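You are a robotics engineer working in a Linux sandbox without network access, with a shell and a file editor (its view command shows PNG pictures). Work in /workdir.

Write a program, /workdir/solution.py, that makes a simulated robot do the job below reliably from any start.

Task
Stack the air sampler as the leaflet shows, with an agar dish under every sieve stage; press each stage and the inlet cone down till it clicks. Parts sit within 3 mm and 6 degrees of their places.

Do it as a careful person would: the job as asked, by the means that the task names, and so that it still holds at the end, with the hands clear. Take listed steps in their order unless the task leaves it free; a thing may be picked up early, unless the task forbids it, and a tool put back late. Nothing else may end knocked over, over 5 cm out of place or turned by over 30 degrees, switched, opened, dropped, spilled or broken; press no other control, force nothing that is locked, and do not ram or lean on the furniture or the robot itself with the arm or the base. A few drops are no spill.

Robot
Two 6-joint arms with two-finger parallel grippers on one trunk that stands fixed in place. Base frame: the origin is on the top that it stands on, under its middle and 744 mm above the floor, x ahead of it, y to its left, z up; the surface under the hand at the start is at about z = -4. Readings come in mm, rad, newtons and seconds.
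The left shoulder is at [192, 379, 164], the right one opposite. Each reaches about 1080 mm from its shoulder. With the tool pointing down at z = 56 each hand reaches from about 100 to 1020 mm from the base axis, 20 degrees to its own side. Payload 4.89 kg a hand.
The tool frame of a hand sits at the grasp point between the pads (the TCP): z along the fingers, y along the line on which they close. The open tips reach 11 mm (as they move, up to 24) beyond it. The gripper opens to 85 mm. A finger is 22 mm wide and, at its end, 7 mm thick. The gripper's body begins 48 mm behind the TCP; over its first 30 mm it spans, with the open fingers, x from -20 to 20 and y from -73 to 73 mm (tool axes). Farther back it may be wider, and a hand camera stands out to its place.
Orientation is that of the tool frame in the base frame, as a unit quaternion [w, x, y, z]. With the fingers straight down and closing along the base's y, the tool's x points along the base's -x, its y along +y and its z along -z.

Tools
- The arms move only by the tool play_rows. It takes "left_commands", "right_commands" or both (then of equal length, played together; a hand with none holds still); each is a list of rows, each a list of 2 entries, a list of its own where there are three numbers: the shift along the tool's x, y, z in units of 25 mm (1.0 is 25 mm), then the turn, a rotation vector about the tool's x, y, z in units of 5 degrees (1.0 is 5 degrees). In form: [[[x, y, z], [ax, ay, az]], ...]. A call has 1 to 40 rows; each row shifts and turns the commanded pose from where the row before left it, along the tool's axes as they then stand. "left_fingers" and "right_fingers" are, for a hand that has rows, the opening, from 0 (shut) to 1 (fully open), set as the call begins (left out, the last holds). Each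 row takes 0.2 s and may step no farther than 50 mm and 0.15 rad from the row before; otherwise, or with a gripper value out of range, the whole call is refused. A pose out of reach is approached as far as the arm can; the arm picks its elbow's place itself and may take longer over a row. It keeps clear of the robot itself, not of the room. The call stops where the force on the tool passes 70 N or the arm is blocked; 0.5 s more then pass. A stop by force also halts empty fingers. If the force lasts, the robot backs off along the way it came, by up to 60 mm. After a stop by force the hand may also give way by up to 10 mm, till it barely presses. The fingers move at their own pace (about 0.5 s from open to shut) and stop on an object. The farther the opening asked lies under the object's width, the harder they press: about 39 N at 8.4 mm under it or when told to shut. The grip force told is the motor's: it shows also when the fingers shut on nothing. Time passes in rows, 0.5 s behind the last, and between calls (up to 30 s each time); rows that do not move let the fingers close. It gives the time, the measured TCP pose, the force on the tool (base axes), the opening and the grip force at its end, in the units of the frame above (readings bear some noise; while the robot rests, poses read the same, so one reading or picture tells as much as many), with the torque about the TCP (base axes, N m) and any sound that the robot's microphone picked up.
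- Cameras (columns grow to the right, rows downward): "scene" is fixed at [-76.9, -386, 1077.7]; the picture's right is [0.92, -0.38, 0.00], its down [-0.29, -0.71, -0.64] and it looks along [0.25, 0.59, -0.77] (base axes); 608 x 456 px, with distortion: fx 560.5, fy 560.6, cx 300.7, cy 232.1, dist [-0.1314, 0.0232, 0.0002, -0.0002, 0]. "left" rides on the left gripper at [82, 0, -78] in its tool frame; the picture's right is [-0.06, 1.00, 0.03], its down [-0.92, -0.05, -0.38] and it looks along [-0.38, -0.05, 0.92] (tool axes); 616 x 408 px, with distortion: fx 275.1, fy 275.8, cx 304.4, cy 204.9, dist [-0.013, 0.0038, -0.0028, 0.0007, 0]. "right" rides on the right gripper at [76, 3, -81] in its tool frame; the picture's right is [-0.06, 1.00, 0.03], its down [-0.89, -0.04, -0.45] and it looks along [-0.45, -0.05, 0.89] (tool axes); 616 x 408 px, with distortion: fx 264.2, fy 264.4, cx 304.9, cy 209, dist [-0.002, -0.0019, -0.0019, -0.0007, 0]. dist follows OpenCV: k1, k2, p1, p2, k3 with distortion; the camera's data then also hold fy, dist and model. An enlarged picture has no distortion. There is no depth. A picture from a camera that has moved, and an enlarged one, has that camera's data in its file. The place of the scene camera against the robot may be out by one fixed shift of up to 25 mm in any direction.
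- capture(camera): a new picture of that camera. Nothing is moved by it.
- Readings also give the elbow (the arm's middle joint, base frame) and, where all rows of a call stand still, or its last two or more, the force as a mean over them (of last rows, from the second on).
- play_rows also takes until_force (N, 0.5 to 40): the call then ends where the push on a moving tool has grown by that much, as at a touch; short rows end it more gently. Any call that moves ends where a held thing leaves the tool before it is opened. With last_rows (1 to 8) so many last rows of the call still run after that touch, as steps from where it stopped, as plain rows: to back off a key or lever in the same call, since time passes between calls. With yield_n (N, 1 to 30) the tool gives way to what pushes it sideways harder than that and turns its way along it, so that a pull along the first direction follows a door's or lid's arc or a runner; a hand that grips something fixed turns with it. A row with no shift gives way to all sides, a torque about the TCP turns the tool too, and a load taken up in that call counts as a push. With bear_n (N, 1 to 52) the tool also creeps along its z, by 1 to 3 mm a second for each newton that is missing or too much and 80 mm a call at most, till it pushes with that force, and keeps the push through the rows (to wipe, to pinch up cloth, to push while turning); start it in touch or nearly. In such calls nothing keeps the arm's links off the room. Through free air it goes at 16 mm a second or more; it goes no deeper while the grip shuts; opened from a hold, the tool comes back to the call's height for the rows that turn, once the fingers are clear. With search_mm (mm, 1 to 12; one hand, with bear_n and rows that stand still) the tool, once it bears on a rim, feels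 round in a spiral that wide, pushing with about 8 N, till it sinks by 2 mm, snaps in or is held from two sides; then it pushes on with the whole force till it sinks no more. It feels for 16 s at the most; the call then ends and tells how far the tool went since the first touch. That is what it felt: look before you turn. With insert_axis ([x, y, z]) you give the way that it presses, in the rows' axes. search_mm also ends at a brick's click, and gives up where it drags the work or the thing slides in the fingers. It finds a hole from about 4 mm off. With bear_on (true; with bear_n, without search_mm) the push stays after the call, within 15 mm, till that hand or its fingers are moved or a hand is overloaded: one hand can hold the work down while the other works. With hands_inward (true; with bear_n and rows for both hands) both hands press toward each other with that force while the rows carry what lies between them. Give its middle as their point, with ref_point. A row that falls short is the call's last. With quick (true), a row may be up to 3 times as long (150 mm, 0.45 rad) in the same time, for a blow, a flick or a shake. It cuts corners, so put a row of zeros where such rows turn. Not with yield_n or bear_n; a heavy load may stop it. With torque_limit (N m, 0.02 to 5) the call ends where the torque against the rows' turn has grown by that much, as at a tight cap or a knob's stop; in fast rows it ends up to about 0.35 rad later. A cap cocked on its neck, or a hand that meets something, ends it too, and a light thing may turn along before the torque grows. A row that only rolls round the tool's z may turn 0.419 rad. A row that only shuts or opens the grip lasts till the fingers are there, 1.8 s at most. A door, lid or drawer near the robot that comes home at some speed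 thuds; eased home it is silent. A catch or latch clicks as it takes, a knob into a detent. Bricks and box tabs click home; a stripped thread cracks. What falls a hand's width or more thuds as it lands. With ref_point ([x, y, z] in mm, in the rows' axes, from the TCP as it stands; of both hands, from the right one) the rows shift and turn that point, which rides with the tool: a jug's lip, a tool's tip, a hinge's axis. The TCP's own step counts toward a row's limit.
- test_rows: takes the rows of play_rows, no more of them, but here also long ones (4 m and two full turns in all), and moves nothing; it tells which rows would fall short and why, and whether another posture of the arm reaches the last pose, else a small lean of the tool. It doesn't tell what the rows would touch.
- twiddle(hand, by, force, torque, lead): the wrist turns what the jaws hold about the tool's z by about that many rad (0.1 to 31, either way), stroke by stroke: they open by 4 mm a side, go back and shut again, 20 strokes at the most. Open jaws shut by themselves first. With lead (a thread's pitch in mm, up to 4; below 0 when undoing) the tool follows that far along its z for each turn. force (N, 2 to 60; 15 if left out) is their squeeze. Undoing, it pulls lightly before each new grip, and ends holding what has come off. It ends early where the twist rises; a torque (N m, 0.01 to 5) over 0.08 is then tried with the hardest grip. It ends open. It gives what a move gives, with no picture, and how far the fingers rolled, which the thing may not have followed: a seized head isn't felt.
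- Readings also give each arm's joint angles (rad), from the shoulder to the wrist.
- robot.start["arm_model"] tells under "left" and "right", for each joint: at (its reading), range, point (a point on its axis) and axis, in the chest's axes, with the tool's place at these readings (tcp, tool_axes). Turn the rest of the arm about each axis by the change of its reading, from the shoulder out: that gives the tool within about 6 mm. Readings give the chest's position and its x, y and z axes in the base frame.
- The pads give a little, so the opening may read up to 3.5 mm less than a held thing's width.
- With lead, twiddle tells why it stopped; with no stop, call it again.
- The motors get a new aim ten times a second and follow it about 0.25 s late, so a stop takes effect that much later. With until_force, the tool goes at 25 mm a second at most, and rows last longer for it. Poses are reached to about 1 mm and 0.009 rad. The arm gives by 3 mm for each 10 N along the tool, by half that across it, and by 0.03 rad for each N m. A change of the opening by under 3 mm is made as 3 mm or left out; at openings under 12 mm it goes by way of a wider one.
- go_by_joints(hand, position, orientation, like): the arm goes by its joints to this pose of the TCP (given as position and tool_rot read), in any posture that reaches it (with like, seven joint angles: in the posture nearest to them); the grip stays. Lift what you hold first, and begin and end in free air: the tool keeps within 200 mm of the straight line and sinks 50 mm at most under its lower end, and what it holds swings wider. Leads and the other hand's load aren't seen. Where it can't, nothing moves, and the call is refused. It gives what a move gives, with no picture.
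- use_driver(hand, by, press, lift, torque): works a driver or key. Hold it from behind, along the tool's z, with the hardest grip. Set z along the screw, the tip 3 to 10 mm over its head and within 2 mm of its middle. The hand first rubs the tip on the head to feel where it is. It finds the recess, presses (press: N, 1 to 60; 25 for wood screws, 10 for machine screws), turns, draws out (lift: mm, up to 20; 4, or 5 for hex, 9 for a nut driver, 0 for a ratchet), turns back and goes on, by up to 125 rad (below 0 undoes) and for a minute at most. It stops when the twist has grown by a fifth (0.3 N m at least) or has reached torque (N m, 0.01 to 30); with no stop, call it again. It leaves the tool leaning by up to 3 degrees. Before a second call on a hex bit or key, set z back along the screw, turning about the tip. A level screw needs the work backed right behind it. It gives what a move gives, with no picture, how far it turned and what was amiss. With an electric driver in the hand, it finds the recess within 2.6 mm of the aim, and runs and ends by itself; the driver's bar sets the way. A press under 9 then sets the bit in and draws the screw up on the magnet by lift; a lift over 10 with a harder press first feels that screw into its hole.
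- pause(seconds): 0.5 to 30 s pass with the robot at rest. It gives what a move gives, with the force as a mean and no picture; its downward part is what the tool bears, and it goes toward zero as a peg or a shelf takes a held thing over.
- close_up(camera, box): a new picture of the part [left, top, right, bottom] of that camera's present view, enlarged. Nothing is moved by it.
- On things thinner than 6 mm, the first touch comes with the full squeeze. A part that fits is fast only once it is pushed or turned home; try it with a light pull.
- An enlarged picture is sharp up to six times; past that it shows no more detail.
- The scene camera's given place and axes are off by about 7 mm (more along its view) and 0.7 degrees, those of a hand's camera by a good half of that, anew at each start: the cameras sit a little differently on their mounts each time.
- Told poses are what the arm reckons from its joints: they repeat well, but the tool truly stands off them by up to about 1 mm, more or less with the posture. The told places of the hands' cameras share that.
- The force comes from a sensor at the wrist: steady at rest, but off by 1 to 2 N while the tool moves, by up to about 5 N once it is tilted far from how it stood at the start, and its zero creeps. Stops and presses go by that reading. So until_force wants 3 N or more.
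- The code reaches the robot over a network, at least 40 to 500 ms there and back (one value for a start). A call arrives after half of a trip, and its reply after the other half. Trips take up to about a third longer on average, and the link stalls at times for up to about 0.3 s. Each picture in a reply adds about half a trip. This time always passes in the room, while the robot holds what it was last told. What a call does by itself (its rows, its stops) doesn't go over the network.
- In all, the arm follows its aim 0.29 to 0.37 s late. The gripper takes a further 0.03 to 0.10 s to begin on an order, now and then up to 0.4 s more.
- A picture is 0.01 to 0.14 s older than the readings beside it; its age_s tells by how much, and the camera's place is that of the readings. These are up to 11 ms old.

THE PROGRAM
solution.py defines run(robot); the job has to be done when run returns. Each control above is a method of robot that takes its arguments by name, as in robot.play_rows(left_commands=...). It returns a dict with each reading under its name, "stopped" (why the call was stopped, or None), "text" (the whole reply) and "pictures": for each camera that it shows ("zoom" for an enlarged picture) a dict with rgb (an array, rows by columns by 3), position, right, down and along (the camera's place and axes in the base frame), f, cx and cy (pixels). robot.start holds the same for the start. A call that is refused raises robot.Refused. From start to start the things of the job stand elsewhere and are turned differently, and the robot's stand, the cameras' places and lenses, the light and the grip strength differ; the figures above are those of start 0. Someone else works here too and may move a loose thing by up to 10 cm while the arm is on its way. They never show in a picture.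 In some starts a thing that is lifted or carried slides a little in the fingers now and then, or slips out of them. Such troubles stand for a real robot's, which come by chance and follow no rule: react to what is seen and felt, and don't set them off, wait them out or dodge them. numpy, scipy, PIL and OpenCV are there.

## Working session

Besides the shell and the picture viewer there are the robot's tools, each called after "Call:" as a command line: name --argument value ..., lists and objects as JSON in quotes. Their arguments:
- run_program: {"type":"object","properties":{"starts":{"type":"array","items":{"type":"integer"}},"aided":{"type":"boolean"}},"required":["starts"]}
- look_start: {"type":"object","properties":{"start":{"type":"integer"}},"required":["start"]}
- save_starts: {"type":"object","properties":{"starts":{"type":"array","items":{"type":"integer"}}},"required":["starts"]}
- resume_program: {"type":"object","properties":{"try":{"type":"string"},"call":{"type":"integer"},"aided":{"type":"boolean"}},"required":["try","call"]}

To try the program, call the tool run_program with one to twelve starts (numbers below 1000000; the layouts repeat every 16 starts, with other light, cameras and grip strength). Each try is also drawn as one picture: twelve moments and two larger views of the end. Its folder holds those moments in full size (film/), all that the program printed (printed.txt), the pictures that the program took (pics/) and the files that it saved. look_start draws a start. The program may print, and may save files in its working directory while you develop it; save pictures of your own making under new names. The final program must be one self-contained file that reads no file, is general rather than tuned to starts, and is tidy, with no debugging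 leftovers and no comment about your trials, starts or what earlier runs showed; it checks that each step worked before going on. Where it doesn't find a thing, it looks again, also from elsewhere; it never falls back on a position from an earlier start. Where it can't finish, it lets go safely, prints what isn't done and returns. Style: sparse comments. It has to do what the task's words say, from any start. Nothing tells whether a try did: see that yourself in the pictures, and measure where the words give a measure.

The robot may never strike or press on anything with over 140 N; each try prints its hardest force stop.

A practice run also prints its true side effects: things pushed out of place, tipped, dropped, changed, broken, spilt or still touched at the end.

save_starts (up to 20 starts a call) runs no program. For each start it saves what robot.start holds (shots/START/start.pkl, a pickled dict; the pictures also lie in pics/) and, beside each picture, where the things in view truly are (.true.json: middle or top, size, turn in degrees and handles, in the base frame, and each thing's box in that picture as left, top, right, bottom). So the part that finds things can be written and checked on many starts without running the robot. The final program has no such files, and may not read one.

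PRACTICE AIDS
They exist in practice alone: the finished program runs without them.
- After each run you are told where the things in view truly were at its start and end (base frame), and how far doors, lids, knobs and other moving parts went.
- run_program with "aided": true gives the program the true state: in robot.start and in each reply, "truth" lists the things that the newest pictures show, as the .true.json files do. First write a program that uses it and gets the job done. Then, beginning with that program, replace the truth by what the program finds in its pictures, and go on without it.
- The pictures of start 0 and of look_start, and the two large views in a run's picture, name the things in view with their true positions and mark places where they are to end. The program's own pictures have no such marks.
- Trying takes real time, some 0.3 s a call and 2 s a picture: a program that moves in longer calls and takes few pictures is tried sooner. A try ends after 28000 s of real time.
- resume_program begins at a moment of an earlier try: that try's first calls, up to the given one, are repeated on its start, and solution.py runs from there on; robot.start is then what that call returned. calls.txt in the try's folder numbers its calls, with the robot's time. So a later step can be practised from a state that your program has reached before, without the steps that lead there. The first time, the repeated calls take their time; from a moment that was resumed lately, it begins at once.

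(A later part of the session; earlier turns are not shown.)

View /workdir/v/sc0.png

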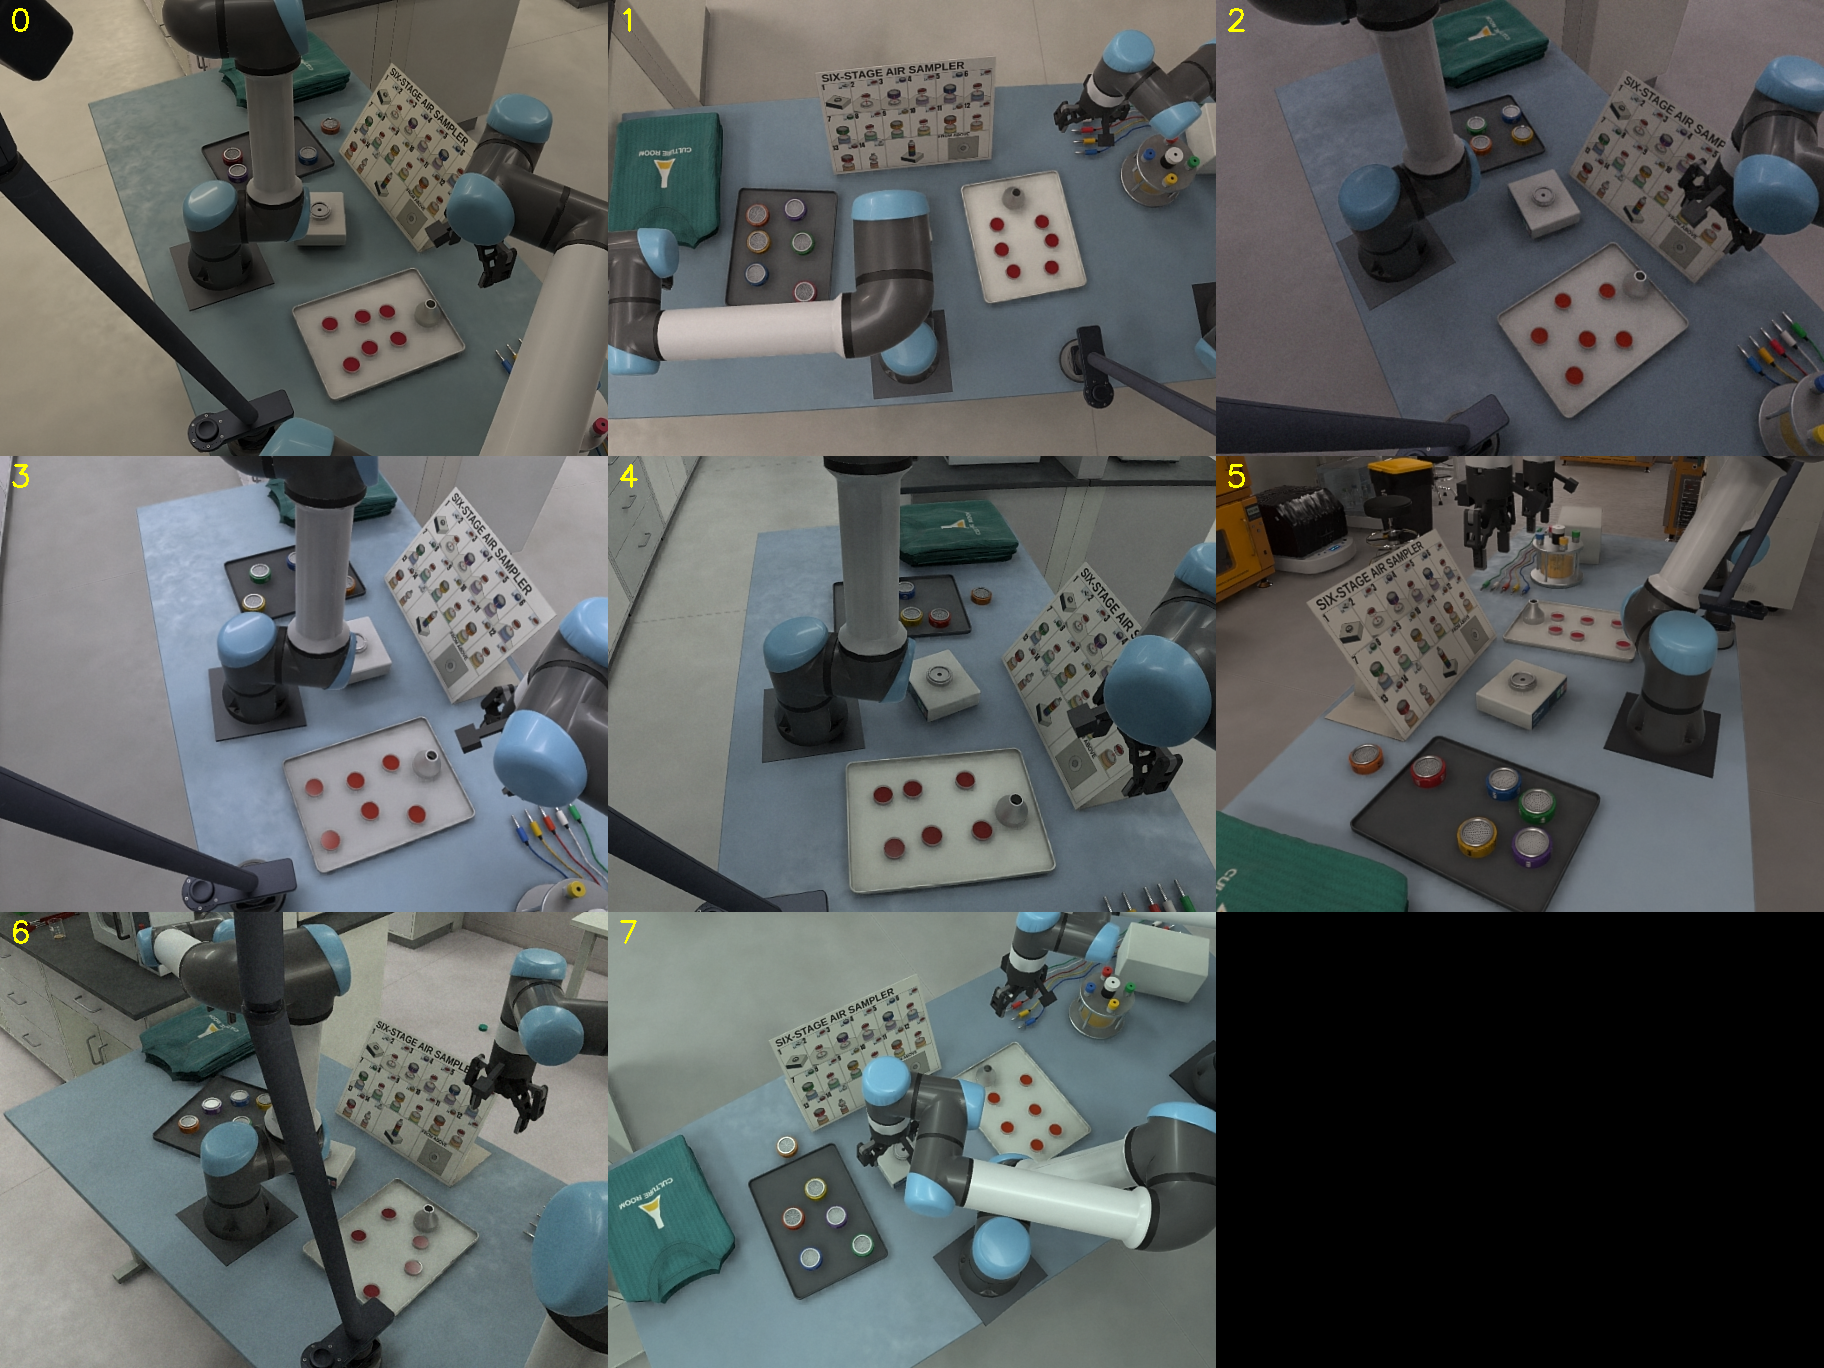

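View /workdir/v/sc1.png

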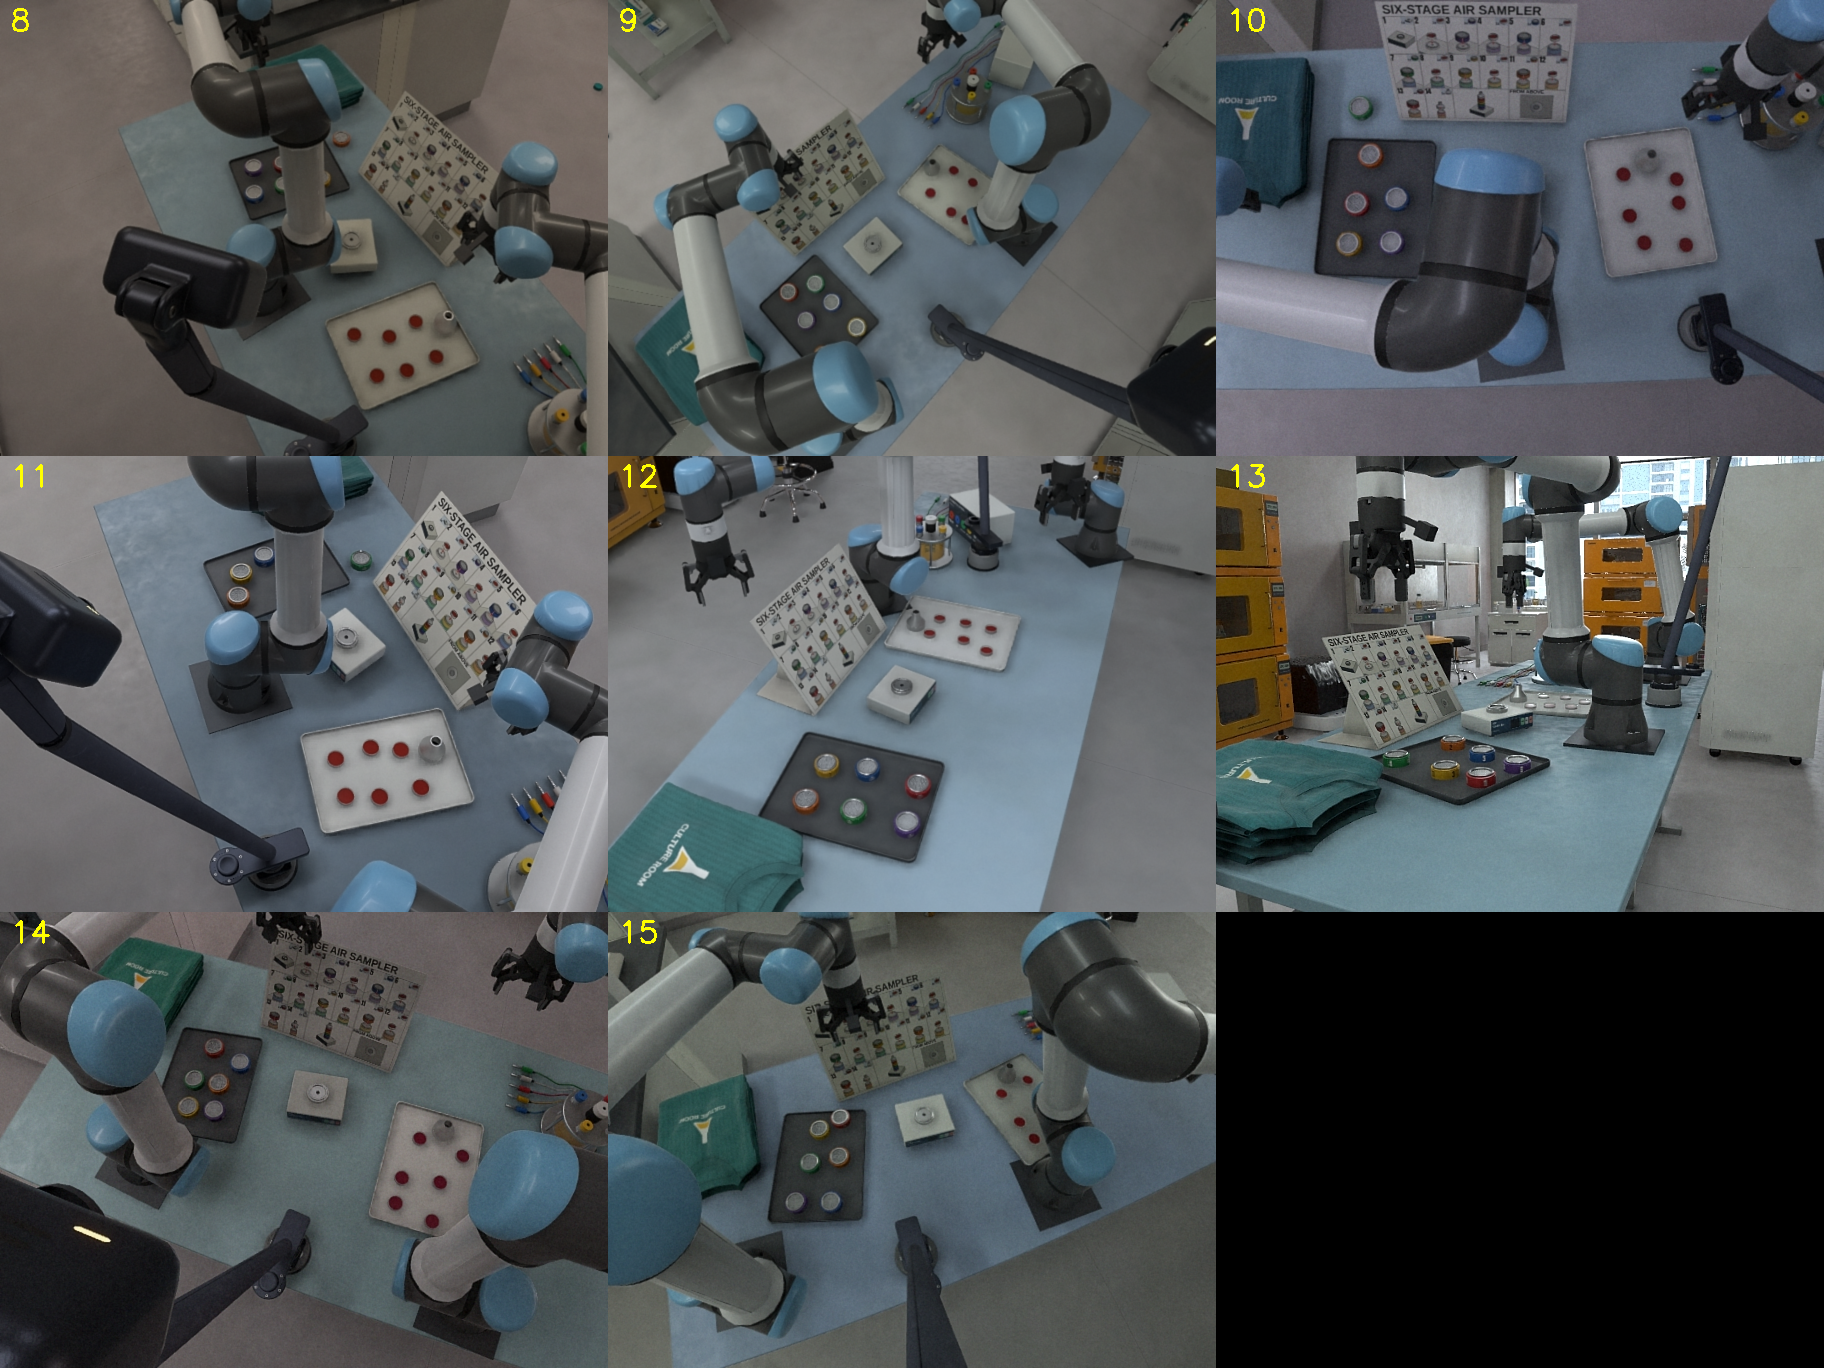

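```bash
cd /workdir; python3 -c "
import pickle,json,numpy as np
for s in range(16):
    d=pickle.load(open(f'shots/{s}/start.pkl','rb'))
    T={}
    for c in ['scene','left','right']:
        for t in json.load(open(f'shots/{s}/pics/000_{c}.true.json'))['things']:
            T[(t['name'],tuple(t.get('centre',[])))]=t
    print('==',s,'L',d['left_position'],d['left_tool_rot'],'R',d['right_position'],d['right_tool_rot'],'chest',d['chest position'], d['arm_model']['left']['point'][0],d['arm_model']['right']['point'][0])
    print('   ',d['left_joint angles'],d['right_joint angles'])
    print('   ','; '.join(f\"{t['name'].split()[0] if 'tray' not in t['name'] else t['name']} {[int(x) for x in t['centre']]}\" for t in T.values() if 'shirt' not in t['name']))
    print('   ',{t['name'].split()[-1]:t.get('size') for t in T.values()})
"
```

```text
== 0 L [349.4, 902.3, 278.0] [0.0, 0.0, 1.0, 0.0] R [388.4, 7.8, 360.1] [0.0, 0.0, 1.0, 0.0] chest [0.2, -0.0, 164.1] [60.0, 420.0, 0.0] [60.0, -420.0, 0.0]
    [-1.271, 0.141, 0.0, 1.597, 1.737, 1.571, -1.271] [0.665, 0.073, 0.0, 1.461, 1.532, 1.571, 0.665]
    small [231, 171, 6]; small [234, 66, 6]; small [305, 161, 6]; small [285, 86, 6]; small [361, 152, 6]; small [352, 82, 6]; purple [189, 688, 12]; blue [391, 681, 12]; green [294, 787, 12]; yellow [299, 654, 12]; orange [502, 780, 7]; red [195, 756, 12]; inlet [439, 110, 26]; sieve tray [287, 731, 3]
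    {'dish': [37.0, 37.0, 12.0], 'stage': [56.0, 56.0, 23.0], 'cone': [56.0, 56.0, 53.0], 't-shirt': [286.0, 372.0, 20.0], 'tray': [233.0, 313.0, 15.0]}
== 1 L [207.4, 921.8, 355.0] [0.0, 0.0, 1.0, 0.0] R [474.6, 8.3, 334.2] [0.0, 0.0, 1.0, 0.0] chest [-0.1, -0.0, 164.0] [60.0, 420.0, 0.0] [60.0, -420.0, 0.0]
    [-1.545, 0.033, 0.0, 1.517, 1.55, 1.571, -1.545] [0.574, 0.211, 0.0, 1.368, 1.58, 1.571, 0.574]
    small [237, 140, 10]; small [238, 41, 10]; small [297, 162, 10]; small [308, 30, 10]; small [364, 165, 10]; small [360, 48, 10]; purple [451, 681, 16]; blue [289, 786, 16]; green [359, 665, 16]; yellow [372, 777, 16]; orange [445, 779, 16]; red [231, 665, 16]; inlet [430, 113, 32]; blue [545, -108, 7]; yellow [578, -109, 7]; agar tray [331, 102, 7]
    {'dish': [39.0, 39.0, 13.0], 'stage': [58.0, 58.0, 25.0], 'cone': [58.0, 58.0, 55.0], 'plug': [15.0, 15.0, 70.0], 'tray': [265.0, 317.0, 15.0]}
== 2 L [206.6, 926.5, 275.4] [0.0, 0.0, 1.0, 0.0] R [474.6, 12.5, 269.7] [0.0, 0.0, 1.0, 0.0] chest [-0.2, -0.0, 164.1] [60.0, 420.0, 0.0] [60.0, -420.0, 0.0]
    [-1.546, 0.058, 0.0, 1.695, 1.752, 1.571, -1.546] [0.581, 0.232, 0.0, 1.508, 1.74, 1.571, 0.581]
    small [212, 87, 8]; small [222, -12, 8]; small [294, 120, 8]; small [285, 29, 8]; small [383, 86, 8]; small [343, -11, 8]; purple [308, 658, 14]; blue [503, 627, 14]; green [402, 641, 14]; yellow [483, 545, 14]; orange [376, 575, 14]; red [252, 593, 14]; inlet [439, 62, 28]; sampler [619, 199, 121]; agar tray [318, 51, 5]; blue [521, -185, 6]
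    {'dish': [36.0, 36.0, 12.0], 'stage': [54.0, 54.0, 23.0], 'cone': [54.0, 54.0, 51.0], 'leaflet': [390.0, 179.0, 246.0], 'tray': [236.0, 312.0, 14.0], 'plug': [15.0, 15.0, 71.0]}
== 3 L [350.0, 899.1, 313.7] [0.0, 0.0, 1.0, 0.001] R [384.1, 56.3, 307.6] [0.0, 0.0, 1.0, 0.0] chest [0.0, -0.1, 163.8] [60.0, 420.0, 0.0] [60.0, -420.0, 0.0]
    [-1.267, 0.124, 0.0, 1.524, 1.649, 1.571, -1.267] [0.738, 0.166, 0.0, 1.492, 1.656, 1.571, 0.738]
    small [145, 177, 3]; small [154, 65, 3]; small [232, 173, 3]; small [244, 106, 3]; small [315, 197, 3]; small [335, 79, 3]; purple [234, 716, 9]; blue [233, 832, 9]; green [124, 801, 9]; yellow [92, 692, 9]; orange [341, 714, 9]; red [328, 875, 9]; inlet [388, 177, 25]; agar tray [271, 149, 0]; blue [534, 2, 0]
    {'dish': [39.0, 39.0, 13.0], 'stage': [59.0, 59.0, 25.0], 'cone': [59.0, 59.0, 55.0], 'tray': [245.0, 339.0, 14.0], 'plug': [14.0, 14.0, 67.0], 't-shirt': None}
== 4 L [350.9, 892.3, 354.5] [0.0, 0.0, 1.0, 0.0] R [469.1, 71.5, 258.5] [0.0, 0.0, 1.0, 0.0] chest [0.0, -0.1, 163.8] [60.0, 420.0, 0.0] [60.0, -420.0, 0.0]
    [-1.264, 0.11, 0.0, 1.436, 1.545, 1.571, -1.264] [0.667, 0.333, 0.0, 1.405, 1.738, 1.571, 0.667]
    small [178, 210, 8]; small [182, 108, 8]; small [233, 213, 8]; small [248, 119, 8]; small [332, 214, 8]; small [335, 113, 8]; purple [188, 675, 14]; blue [326, 802, 14]; green [212, 800, 14]; yellow [322, 689, 14]; orange [524, 749, 10]; red [391, 673, 14]; inlet [396, 137, 28]; blue [498, -72, 6]; yellow [531, -73, 6]; red [571, -74, 6]
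    {'dish': [37.0, 37.0, 12.0], 'stage': [55.0, 55.0, 23.0], 'cone': [55.0, 55.0, 52.0], 'plug': [15.0, 15.0, 71.0]}
== 5 L [403.6, 459.8, 322.1] [0.001, 0.001, 1.0, 0.001] R [467.1, 84.8, 266.0] [0.0, 0.0, 1.0, 0.0] chest [0.1, -0.1, 164.0] [60.0, 420.0, 0.0] [60.0, -420.0, 0.0]
    [-0.513, -0.419, 0.0, 1.96, 1.543, 1.573, -0.515] [0.684, 0.351, 0.0, 1.36, 1.712, 1.571, 0.684]
    small [211, 143, 8]; small [249, 40, 8]; small [331, 147, 8]; small [332, 55, 8]; small [393, 140, 8]; small [414, 67, 8]; purple [198, 775, 14]; blue [289, 677, 14]; green [219, 700, 14]; yellow [281, 790, 14]; orange [545, 717, 10]; red [422, 702, 14]; inlet [472, 98, 30]; agar tray [348, 102, 5]; air [355, 443, 29]; sampler [616, 434, 132]
    {'dish': [40.0, 40.0, 13.0], 'stage': [59.0, 59.0, 25.0], 'cone': [59.0, 59.0, 56.0], 'tray': [240.0, 334.0, 14.0], 'pump': [152.0, 132.0, 63.0], 'leaflet': [426.0, 196.0, 269.0]}
== 6 L [317.7, 790.9, 260.4] [0.001, 0.0, 1.0, 0.0] R [386.6, 39.6, 341.2] [0.001, 0.0, 1.0, 0.0] chest [0.0, 0.1, 163.9] [60.0, 420.0, 0.0] [60.0, -420.0, 0.0]
    [-1.265, -0.122, 0.0, 1.908, 1.785, 1.569, -1.265] [0.714, 0.131, 0.0, 1.447, 1.578, 1.571, 0.712]
    small [129, 73, 8]; small [213, 188, 8]; small [235, 54, 8]; small [309, 186, 8]; small [299, 86, 8]; purple [243, 770, 13]; blue [321, 746, 13]; green [253, 650, 13]; yellow [364, 683, 13]; orange [152, 747, 13]; red [149, 623, 13]; inlet [352, 114, 27]; sieve tray [241, 717, 5]
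    {'dish': [36.0, 36.0, 12.0], 'stage': [54.0, 54.0, 23.0], 'cone': [54.0, 54.0, 51.0], 'tray': [242.0, 314.0, 15.0], 't-shirt': [286.0, 372.0, 20.0]}
== 7 L [339.5, 490.6, 304.9] [0.0, 0.001, 1.0, 0.0] R [473.3, 37.0, 273.3] [0.0, 0.0, 1.0, 0.0] chest [-0.1, 0.1, 164.0] [60.0, 420.0, 0.0] [60.0, -420.0, 0.0]
    [-0.731, -0.588, 0.0, 2.084, 1.496, 1.571, -0.731] [0.616, 0.271, 0.0, 1.449, 1.721, 1.571, 0.616]
    small [225, 121, 3]; small [228, 53, 3]; small [310, 150, 3]; small [304, 56, 3]; small [397, 122, 3]; small [387, 15, 3]; purple [380, 645, 9]; blue [332, 754, 9]; green [283, 635, 9]; yellow [471, 647, 9]; orange [615, 644, 5]; red [441, 734, 9]; inlet [461, 97, 24]; air [411, 415, 23]; agar tray [341, 86, 0]; blue [525, -116, 1]
    {'dish': [37.0, 37.0, 12.0], 'stage': [55.0, 55.0, 23.0], 'cone': [55.0, 55.0, 52.0], 'pump': [142.0, 123.0, 59.0], 'tray': [247.0, 335.0, 13.0], 'plug': [14.0, 14.0, 68.0]}
== 8 L [350.2, 892.3, 317.7] [0.0, 0.0, 1.0, 0.0] R [383.9, 59.2, 355.2] [0.0, 0.0, 1.0, 0.0] chest [-0.0, 0.1, 164.0] [60.0, 420.0, 0.0] [60.0, -420.0, 0.0]
    [-1.264, 0.11, 0.0, 1.529, 1.641, 1.571, -1.264] [0.744, 0.168, 0.0, 1.367, 1.534, 1.571, 0.742]
    small [191, 181, 6]; small [175, 67, 6]; small [259, 128, 6]; small [241, 37, 6]; small [339, 121, 6]; small [321, 22, 6]; purple [253, 782, 12]; blue [204, 693, 12]; green [293, 671, 12]; yellow [397, 629, 12]; orange [546, 733, 8]; red [333, 744, 12]; inlet [397, 77, 27]; sieve tray [328, 705, 4]
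    {'dish': [37.0, 37.0, 12.0], 'stage': [56.0, 56.0, 23.0], 'cone': [56.0, 56.0, 53.0], 't-shirt': [286.0, 372.0, 20.0], 'tray': [239.0, 314.0, 15.0]}
== 9 L [556.2, 73.5, 316.3] [0.0, -0.001, 1.0, 0.0] R [594.8, -542.6, 299.1] [0.001, 0.0, 1.0, 0.0] chest [0.0, -0.0, 164.1] [60.0, 420.0, 0.0] [60.0, -420.0, 0.0]
    [0.386, 0.234, 0.0, 1.386, 1.621, 1.571, 0.389] [-0.473, 0.099, 0.0, 1.588, 1.689, 1.571, -0.473]
    small [201, -307, 1]; small [258, -291, 1]; small [279, -427, 1]; small [357, -292, 1]; small [359, -414, 1]; purple [331, 297, 7]; blue [315, 200, 7]; green [397, 199, 7]; yellow [203, 196, 7]; orange [215, 326, 7]; red [438, 280, 7]; inlet [420, -365, 22]; sampler [611, -17, 122]; bench [511, -660, 72]; yellow [581, -514, -2]; red [616, -512, -2]
    {'dish': [39.0, 39.0, 12.0], 'stage': [58.0, 58.0, 24.0], 'cone': [58.0, 58.0, 55.0], 'leaflet': [417.0, 191.0, 263.0], 'fermenter': [165.0, 165.0, 162.0], 'plug': [15.0, 15.0, 69.0]}
== 10 L [351.1, 895.3, 278.5] [0.0, 0.001, 1.0, -0.001] R [387.9, 20.5, 337.2] [0.0, 0.0, 1.0, 0.0] chest [-0.0, -0.1, 164.2] [60.0, 420.0, 0.0] [60.0, -420.0, 0.0]
    [-1.265, 0.127, 0.0, 1.609, 1.737, 1.571, -1.267] [0.684, 0.096, 0.0, 1.494, 1.59, 1.571, 0.686]
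    small [213, 96, 10]; small [194, 0, 10]; small [282, 118, 10]; small [295, -4, 10]; small [383, 114, 10]; small [352, -11, 10]; purple [299, 674, 16]; blue [401, 652, 16]; green [645, 720, 12]; yellow [310, 772, 16]; orange [516, 704, 16]; red [402, 747, 16]; inlet [409, 51, 31]; sieve tray [391, 705, 7]; agar tray [313, 63, 7]
    {'dish': [38.0, 38.0, 12.0], 'stage': [56.0, 56.0, 24.0], 'cone': [56.0, 56.0, 53.0], 'tray': [265.0, 336.0, 14.0], 't-shirt': None}
== 11 L [350.8, 892.3, 300.6] [0.0, 0.001, 1.0, -0.001] R [470.1, 67.0, 274.5] [0.0, -0.001, 1.0, -0.001] chest [0.1, -0.1, 164.1] [60.0, 420.0, 0.0] [60.0, -420.0, 0.0]
    [-1.264, 0.115, 0.0, 1.567, 1.681, 1.571, -1.264] [0.66, 0.321, 0.0, 1.381, 1.7, 1.573, 0.658]
    small [206, 169, 6]; small [195, 82, 6]; small [290, 168, 6]; small [263, 56, 6]; small [351, 140, 6]; small [356, 45, 6]; purple [268, 660, 12]; blue [236, 778, 12]; green [481, 682, 9]; yellow [160, 741, 12]; orange [130, 667, 12]; red [349, 752, 12]; inlet [417, 118, 28]; blue [541, -71, 4]; yellow [574, -69, 4]
    {'dish': [39.0, 39.0, 12.0], 'stage': [58.0, 58.0, 24.0], 'cone': [58.0, 58.0, 55.0], 't-shirt': None, 'plug': [16.0, 16.0, 73.0]}
== 12 L [387.8, -20.9, 342.8] [-0.001, 0.0, 1.0, 0.0] R [348.3, -850.2, 299.1] [0.0, -0.001, 1.0, 0.0] chest [0.2, -0.1, 164.1] [60.0, 420.0, 0.0] [60.0, -420.0, 0.0]
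    [0.684, 0.098, 0.0, 1.478, 1.574, 1.569, 0.684] [-1.243, 0.026, 0.0, 1.667, 1.693, 1.571, -1.244]
    small [427, -216, 2]; small [346, -157, 2]; small [361, -252, 2]; small [292, -212, 2]; small [298, -328, 2]; small [245, -272, 2]; purple [857, -624, 8]; blue [695, -651, 8]; green [787, -713, 8]; yellow [651, -731, 8]; orange [727, -799, 8]; red [778, -566, 8]; inlet [245, -348, 22]; sampler [286, -630, 115]; agar tray [312, -256, 0]
    {'dish': [36.0, 36.0, 12.0], 'stage': [54.0, 54.0, 23.0], 'cone': [54.0, 54.0, 51.0], 'leaflet': [388.0, 178.0, 245.0], 'tray': [258.0, 339.0, 14.0]}
== 13 L [350.9, 893.2, 338.0] [0.0, 0.001, 1.0, -0.001] R [474.1, 25.7, 290.0] [0.0, 0.0, 1.0, 0.0] chest [-0.1, -0.1, 163.9] [60.0, 420.0, 0.0] [60.0, -420.0, 0.0]
    [-1.264, 0.112, 0.0, 1.475, 1.587, 1.571, -1.265] [0.6, 0.246, 0.0, 1.436, 1.684, 1.571, 0.6]
    small [243, 168, 2]; small [222, 94, 2]; small [307, 174, 2]; small [296, 48, 2]; small [358, 196, 2]; small [367, 53, 2]; purple [195, 707, 8]; blue [288, 671, 8]; green [437, 763, 8]; yellow [311, 785, 8]; orange [382, 624, 8]; red [230, 798, 8]; inlet [424, 124, 22]; blue [518, -85, 0]; yellow [551, -86, 0]; red [584, -86, 0]
    {'dish': [36.0, 36.0, 12.0], 'stage': [54.0, 54.0, 23.0], 'cone': [54.0, 54.0, 51.0], 'plug': [16.0, 16.0, 75.0]}
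== 14 L [586.2, 254.9, 289.8] [-0.001, 0.0, 1.0, 0.0] R [602.5, -249.6, 348.4] [0.0, 0.0, 1.0, 0.0] chest [0.1, 0.1, 164.1] [60.0, 420.0, 0.0] [60.0, -420.0, 0.0]
    [0.058, 0.112, 0.0, 1.599, 1.707, 1.571, 0.058] [0.066, 0.143, 0.0, 1.414, 1.557, 1.571, 0.066]
    small [203, -190, 6]; small [196, -285, 6]; small [268, -183, 6]; small [294, -274, 6]; small [383, -192, 6]; small [383, -307, 6]; purple [240, 317, 11]; blue [392, 321, 11]; green [297, 410, 11]; yellow [220, 384, 11]; orange [313, 344, 11]; red [407, 410, 11]; inlet [428, -240, 25]; sampler [622, 137, 120]; air [377, 88, 25]; yellow [608, -410, 3]
    {'dish': [37.0, 37.0, 12.0], 'stage': [54.0, 54.0, 23.0], 'cone': [54.0, 54.0, 52.0], 'leaflet': [394.0, 180.0, 249.0], 'pump': [141.0, 122.0, 59.0], 'plug': [15.0, 15.0, 68.0]}
== 15 L [474.4, -5.9, 288.5] [0.0, 0.0, 1.0, 0.0] R [144.9, -786.3, 262.6] [0.004, -0.001, 1.0, 0.003] chest [0.0, -0.0, 164.1] [60.0, 420.0, 0.0] [60.0, -420.0, 0.0]
    [0.571, 0.213, 0.0, 1.484, 1.695, 1.571, 0.571] [-1.712, -0.323, 0.0, 2.053, 1.723, 1.564, -1.714]
    small [204, -421, 8]; small [199, -517, 8]; small [269, -403, 8]; small [320, -508, 8]; small [380, -392, 8]; small [404, -495, 8]; purple [219, 271, 14]; blue [193, 178, 14]; green [321, 217, 14]; yellow [420, 175, 14]; orange [315, 134, 14]; red [439, 109, 14]; inlet [442, -437, 29]; sampler [625, -87, 129]; air [352, -129, 29]; sieve tray [320, 193, 4]
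    {'dish': [38.0, 38.0, 12.0], 'stage': [57.0, 57.0, 24.0], 'cone': [57.0, 57.0, 54.0], 'leaflet': [414.0, 190.0, 262.0], 'pump': [148.0, 128.0, 62.0], 'tray': [256.0, 336.0, 13.0]}
```

Call:
look_start --start 14

```text
time: 0.0
left_position: [586.2, 254.9, 289.8]
left_tool_rot: [-0.001, 0.0, 1.0, 0.0]
left_wrist_force: [0.0, 0.0, 0.0]
left_ft_torque: [0.0, 0.0, 0.0]
left_gripper_width: 85.2
left_grasp_force: 0.1
left_joint angles: [0.058, 0.112, 0.0, 1.599, 1.707, 1.571, 0.058]
left_elbow: [107.0, 410.0, 586.0]
right_position: [602.5, -249.6, 348.4]
right_tool_rot: [0.0, 0.0, 1.0, 0.0]
right_wrist_force: [0.0, 0.0, 0.0]
right_ft_torque: [0.0, 0.0, 0.0]
right_gripper_width: 85.2
right_grasp_force: 0.1
right_joint angles: [0.066, 0.143, 0.0, 1.414, 1.557, 1.571, 0.066]
right_elbow: [120.0, -408.9, 585.0]
chest position: [0.1, 0.1, 164.1]
chest axes: [[1.0, -0.0001, 0.0], [0.0001, 1.0, 0.0], [0.0, 0.0, 1.0]]
pictures: runs/002_start14/pics/000_scene.png, runs/002_start14/pics/000_right.png, runs/002_start14/pics/000_left.png
```

View /workdir/runs/002_start14/pics/000_scene.png

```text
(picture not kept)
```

```bash
cd /workdir; python3 -c "
import pickle,json,numpy as np
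for s in [5,12,14]:
  seen=set()
  for t in json.load(open(f'shots/{s}/pics/000_scene.true.json'))['things']:
    if t['name'] not in seen and 'stage' not in t['name']: print(t)
    seen.add(t['name'])
for s in range(16):
    d=pickle.load(open(f'shots/{s}/start.pkl','rb'))
    p=d['pictures']
    print(s,p['scene']['position'],p['scene']['f'],[ (np.round(p[c]['position']-d[c+'_position']),p[c]['along'],p[c]['f'],p[c]['rgb'].shape) for c in ['left','right']])
"
python3 -c "
import pickle,numpy as np,cv2
ims=[]
for s in [5,7,9,12,14,15]:
    d=pickle.load(open(f'shots/{s}/start.pkl','rb'))
    for c in ['left','right']:
        im=np.array(d['pictures'][c]['rgb'])[:,:,::-1].copy()
        cv2.putText(im,str(s)+c,(10,30),0,1,(0,255,255),2)
        ims.append(im)
cv2.imwrite(f'v/h.png',np.vstack([np.hstack(ims[i*3:i*3+3]) for i in range(4)]))
"
```

```text
{'name': 'small agar dish', 'centre': [211.0, 143.0, 8.0], 'size': [40.0, 40.0, 13.0], 'yaw': 161.0, 'tilt': 0, 'foot_top_z': [2.0, 14.0], 'box': [399, 183, 416, 195]}
{'name': 'inlet cone', 'centre': [472.0, 98.0, 30.0], 'size': [59.0, 59.0, 56.0], 'yaw': 67.0, 'tilt': 0, 'foot_top_z': [2.0, 58.0], 'box': [307, 144, 328, 169]}
{'name': 'agar tray', 'centre': [348.0, 102.0, 5.0], 'size': [240.0, 334.0, 14.0], 'yaw': -85.0, 'tilt': 0, 'foot_top_z': [-2.0, 12.0], 'box': [287, 144, 420, 207]}
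{'name': 'air sampler pump', 'centre': [355.0, 443.0, 29.0], 'size': [152.0, 132.0, 63.0], 'yaw': -98.0, 'tilt': 0, 'foot_top_z': [-2.0, 61.0], 'box': [260, 203, 351, 274]}
{'name': 'sampler leaflet', 'centre': [616.0, 434.0, 132.0], 'size': [426.0, 196.0, 269.0], 'yaw': -88.0, 'tilt': 0, 'foot_top_z': [-2.0, 267.0], 'box': [90, 72, 281, 287]}
{'name': 'small agar dish', 'centre': [427.0, -216.0, 2.0], 'size': [36.0, 36.0, 12.0], 'yaw': 118.0, 'tilt': 0, 'foot_top_z': [-3.0, 8.0], 'box': [371, 189, 385, 201]}
{'name': 'inlet cone', 'centre': [245.0, -348.0, 22.0], 'size': [54.0, 54.0, 51.0], 'yaw': 113.0, 'tilt': 0, 'foot_top_z': [-3.0, 47.0], 'box': [298, 154, 318, 176]}
{'name': 'sampler leaflet', 'centre': [286.0, -630.0, 115.0], 'size': [388.0, 178.0, 245.0], 'yaw': 132.0, 'tilt': 0, 'foot_top_z': [-7.0, 238.0], 'box': [142, 87, 279, 261]}
{'name': 'agar tray', 'centre': [312.0, -256.0, 0.0], 'size': [258.0, 339.0, 14.0], 'yaw': 139.0, 'tilt': 0, 'foot_top_z': [-7.0, 7.0], 'box': [276, 140, 413, 217]}
{'name': 'small agar dish', 'centre': [203.0, -190.0, 6.0], 'size': [37.0, 37.0, 12.0], 'yaw': -135.0, 'tilt': 0, 'foot_top_z': [0.0, 11.0], 'box': [387, 283, 403, 299]}
{'name': 'inlet cone', 'centre': [428.0, -240.0, 25.0], 'size': [54.0, 54.0, 52.0], 'yaw': -157.0, 'tilt': 0, 'foot_top_z': [0.0, 51.0], 'box': [432, 208, 454, 230]}
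{'name': 'sampler leaflet', 'centre': [622.0, 137.0, 120.0], 'size': [394.0, 180.0, 249.0], 'yaw': -89.0, 'tilt': 0, 'foot_top_z': [-4.0, 245.0], 'box': [259, 14, 430, 162]}
{'name': 'air sampler pump', 'centre': [377.0, 88.0, 25.0], 'size': [141.0, 122.0, 59.0], 'yaw': -76.0, 'tilt': 0, 'foot_top_z': [-4.0, 54.0], 'box': [286, 158, 348, 214]}
{'name': 'yellow plug', 'centre': [608.0, -410.0, 3.0], 'size': [15.0, 15.0, 68.0], 'yaw': -176.0, 'tilt': 90, 'foot_top_z': [-5.0, 12.0], 'box': [507, 181, 531, 192]}
0 [ -76.9 -386.  1077.7] 560.5 [(array([-81.,   1.,  78.]), array([ 0.381 , -0.0487, -0.9233]), 275.1, (408, 616, 3)), (array([-75.,   2.,  80.]), array([ 0.4486, -0.0554, -0.8921]), 264.2, (408, 616, 3))]
1 [ -46.2  422.6 1435.9] 577.5 [(array([-76.,   5.,  79.]), array([ 0.3576, -0.0108, -0.9338]), 287.3, (408, 616, 3)), (array([-83.,  -0.,  76.]), array([ 0.485 ,  0.0327, -0.8739]), 236.3, (408, 616, 3))]
2 [   8.1 -139.7  863.4] 446.7 [(array([-79.,   4.,  79.]), array([ 0.4597, -0.0391, -0.8871]), 238.3, (408, 616, 3)), (array([-81.,   6.,  81.]), array([ 0.4506,  0.0023, -0.8927]), 302.9, (408, 616, 3))]
3 [  61.  -121.8  904.1] 455.1 [(array([-77.,   2.,  80.]), array([ 0.4806, -0.0688, -0.8742]), 271.3, (408, 616, 3)), (array([-74.,   5.,  77.]), array([ 0.4749,  0.0207, -0.8798]), 278.8, (408, 616, 3))]
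4 [ 145.5 -202.8  754.6] 455.1 [(array([-78.,  -5.,  83.]), array([ 0.4803, -0.0582, -0.8751]), 266.0, (408, 616, 3)), (array([-78.,  -1.,  82.]), array([ 0.4688,  0.0099, -0.8832]), 260.2, (408, 616, 3))]
5 [  22.3 1178.7  622.8] 475.9 [(array([-80.,   2.,  83.]), array([ 0.4618,  0.0285, -0.8865]), 265.6, (408, 616, 3)), (array([-75.,  -7.,  76.]), array([ 0.4705,  0.0087, -0.8824]), 229.3, (408, 616, 3))]
6 [-410.  -313.2  981.2] 566.1 [(array([-78.,   5.,  83.]), array([ 0.3511, -0.0286, -0.9359]), 232.7, (408, 616, 3)), (array([-75.,  -1.,  78.]), array([ 0.4407, -0.0423, -0.8967]), 279.0, (408, 616, 3))]
7 [ -22.9  698.2 1340.7] 554.9 [(array([-85.,   0.,  82.]), array([ 0.4297,  0.0145, -0.9029]), 282.6, (408, 616, 3)), (array([-81.,   1.,  79.]), array([ 0.403 ,  0.0539, -0.9137]), 306.0, (408, 616, 3))]
8 [-152.6 -177.1 1207.7] 510.7 [(array([-76.,   7.,  80.]), array([ 0.3892, -0.0463, -0.92  ]), 254.8, (408, 616, 3)), (array([-84.,   5.,  80.]), array([ 0.5051,  0.024 , -0.8627]), 254.3, (408, 616, 3))]
9 [  49.7  107.5 1130. ] 352.0 [(array([-78.,  -2.,  80.]), array([ 0.4394,  0.0687, -0.8957]), 241.0, (408, 616, 3)), (array([-77.,   6.,  81.]), array([ 0.3646,  0.0082, -0.9311]), 260.2, (408, 616, 3))]
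10 [  91.8  419.7 1096.7] 470.9 [(array([-85.,   6.,  83.]), array([ 0.4154, -0.0326, -0.9091]), 247.5, (408, 616, 3)), (array([-86.,   0.,  82.]), array([ 0.503 , -0.0635, -0.8619]), 277.9, (408, 616, 3))]
11 [ -24.9 -253.1 1181.9] 566.1 [(array([-84.,  -0.,  82.]), array([ 0.4862, -0.0675, -0.8713]), 247.0, (408, 616, 3)), (array([-78.,   2.,  80.]), array([ 0.4746,  0.0015, -0.8802]), 257.4, (408, 616, 3))]
12 [1455.9 -851.5  996.1] 566.1 [(array([-72.,  -2.,  78.]), array([ 0.4964, -0.0205, -0.8678]), 262.5, (408, 616, 3)), (array([-78.,  -3.,  76.]), array([ 0.4791,  0.0342, -0.8771]), 290.8, (408, 616, 3))]
13 [-174.2 1656.9  372.6] 544.0 [(array([-84.,  -4.,  84.]), array([ 0.4992,  0.0148, -0.8664]), 258.0, (408, 616, 3)), (array([-75.,  -6.,  76.]), array([ 0.4769,  0.0155, -0.8788]), 273.7, (408, 616, 3))]
14 [ -68.6  -78.4 1008. ] 423.7 [(array([-78.,   4.,  79.]), array([ 0.4729, -0.0257, -0.8808]), 237.5, (408, 616, 3)), (array([-82.,  -2.,  79.]), array([ 0.4835, -0.0288, -0.8749]), 256.9, (408, 616, 3))]
15 [-86.2 -22.8 813.8] 309.3 [(array([-75.,   4.,  81.]), array([ 0.5044, -0.0093, -0.8634]), 275.2, (408, 616, 3)), (array([-86.,   3.,  82.]), array([ 0.4453, -0.0518, -0.8939]), 244.9, (408, 616, 3))]
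```

View /workdir/v/h.png

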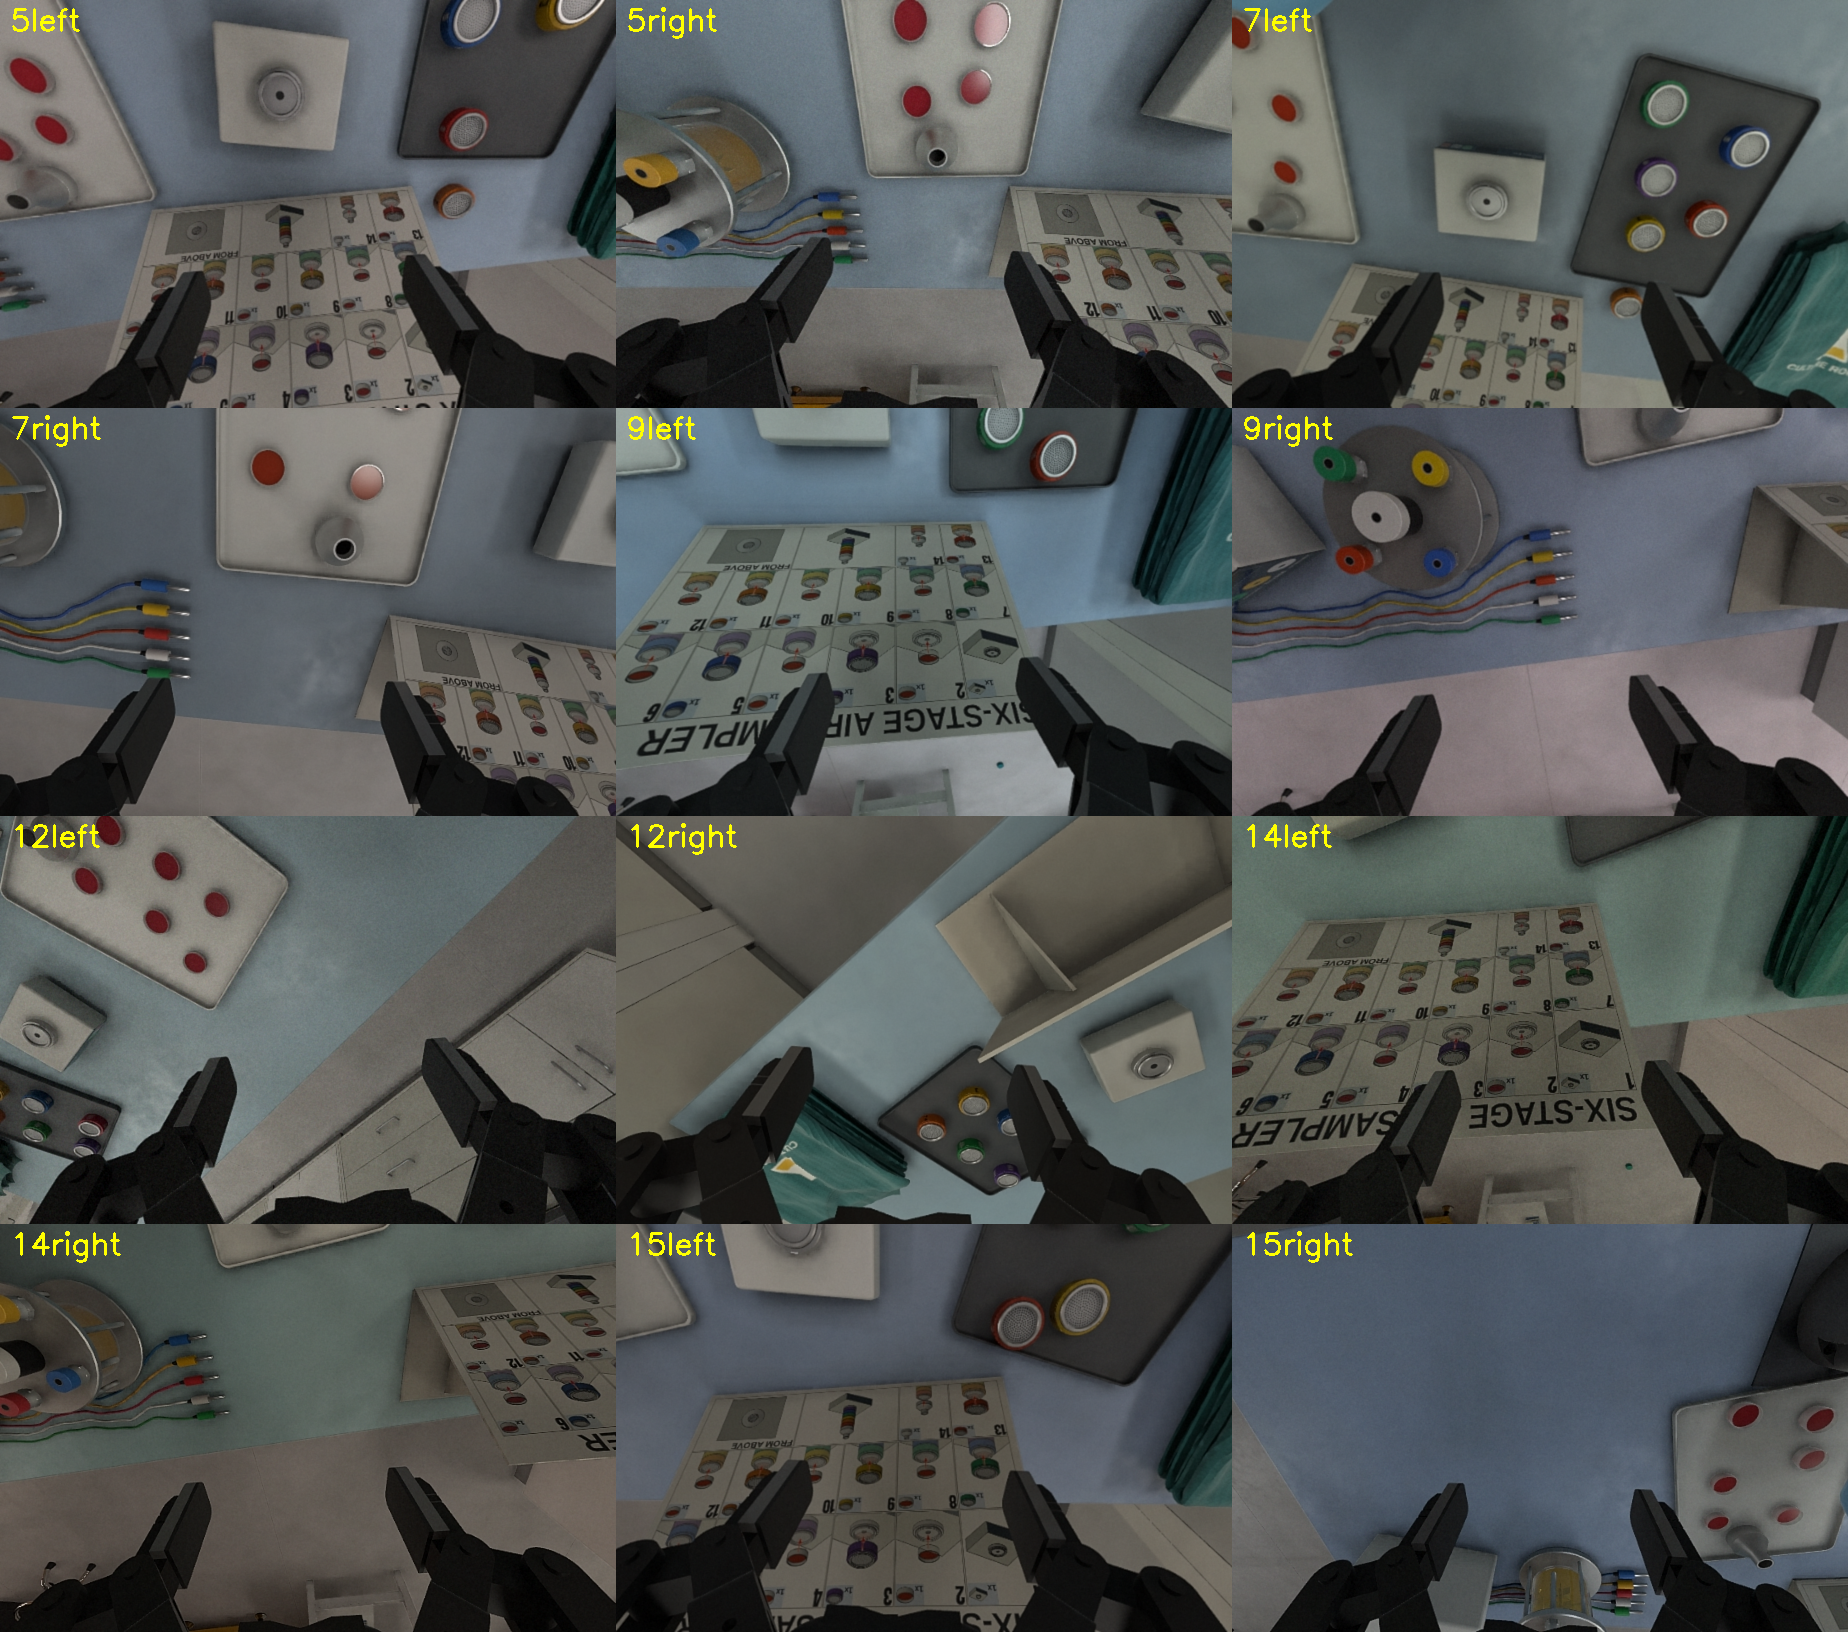

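```bash
cd /workdir; cat > solution.py <<'E'
import numpy as np, cv2
def run(robot):
    s=robot.start
    print([ (t['name'],t['centre']) for t in s.get('truth',[])] if isinstance(s.get('truth'),list) else s.get('truth'))
    x=s['pictures']['scene']['position'][0]
    if abs(x-91.8)<1:
        boxes=[[155,0,365,130],[160,10,265,85],[255,10,365,85],[160,55,265,130],[255,55,365,130]]
        for b in boxes:
            r=robot.close_up(camera='scene',box=b)
            p=r['pictures']['zoom']
            print(r['text'],{k:(v if k!='rgb' else v.shape) for k,v in p.items()})
    else:
        for c,b in [('scene',[250,200,360,280]),('scene',[200,290,370,420]),('scene',[290,135,380,195]),('left',[230,50,330,130]),('left',[420,90,510,160]),('right',[270,60,390,180])]:
            r=robot.close_up(camera=c,box=b)
            p=r['pictures']['zoom']
            print(r['text'],{k:(v if k!='rgb' else v.shape) for k,v in p.items()})
        r=robot.play_rows(left_commands=[[[0,0,-1],[0,0,0]]])
        print(r['text'],r.keys(),r['pictures'].keys())
        r=robot.test_rows(left_commands=[[[0,0,-1],[0,0,0]],[[0,60,0],[0,0,0]]])
        print(r)
        r=robot.capture(camera='left')
        print(r['text'],r.keys(),r['pictures'].keys())
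        print(dir(robot))
E
```

```text
(no output)
```

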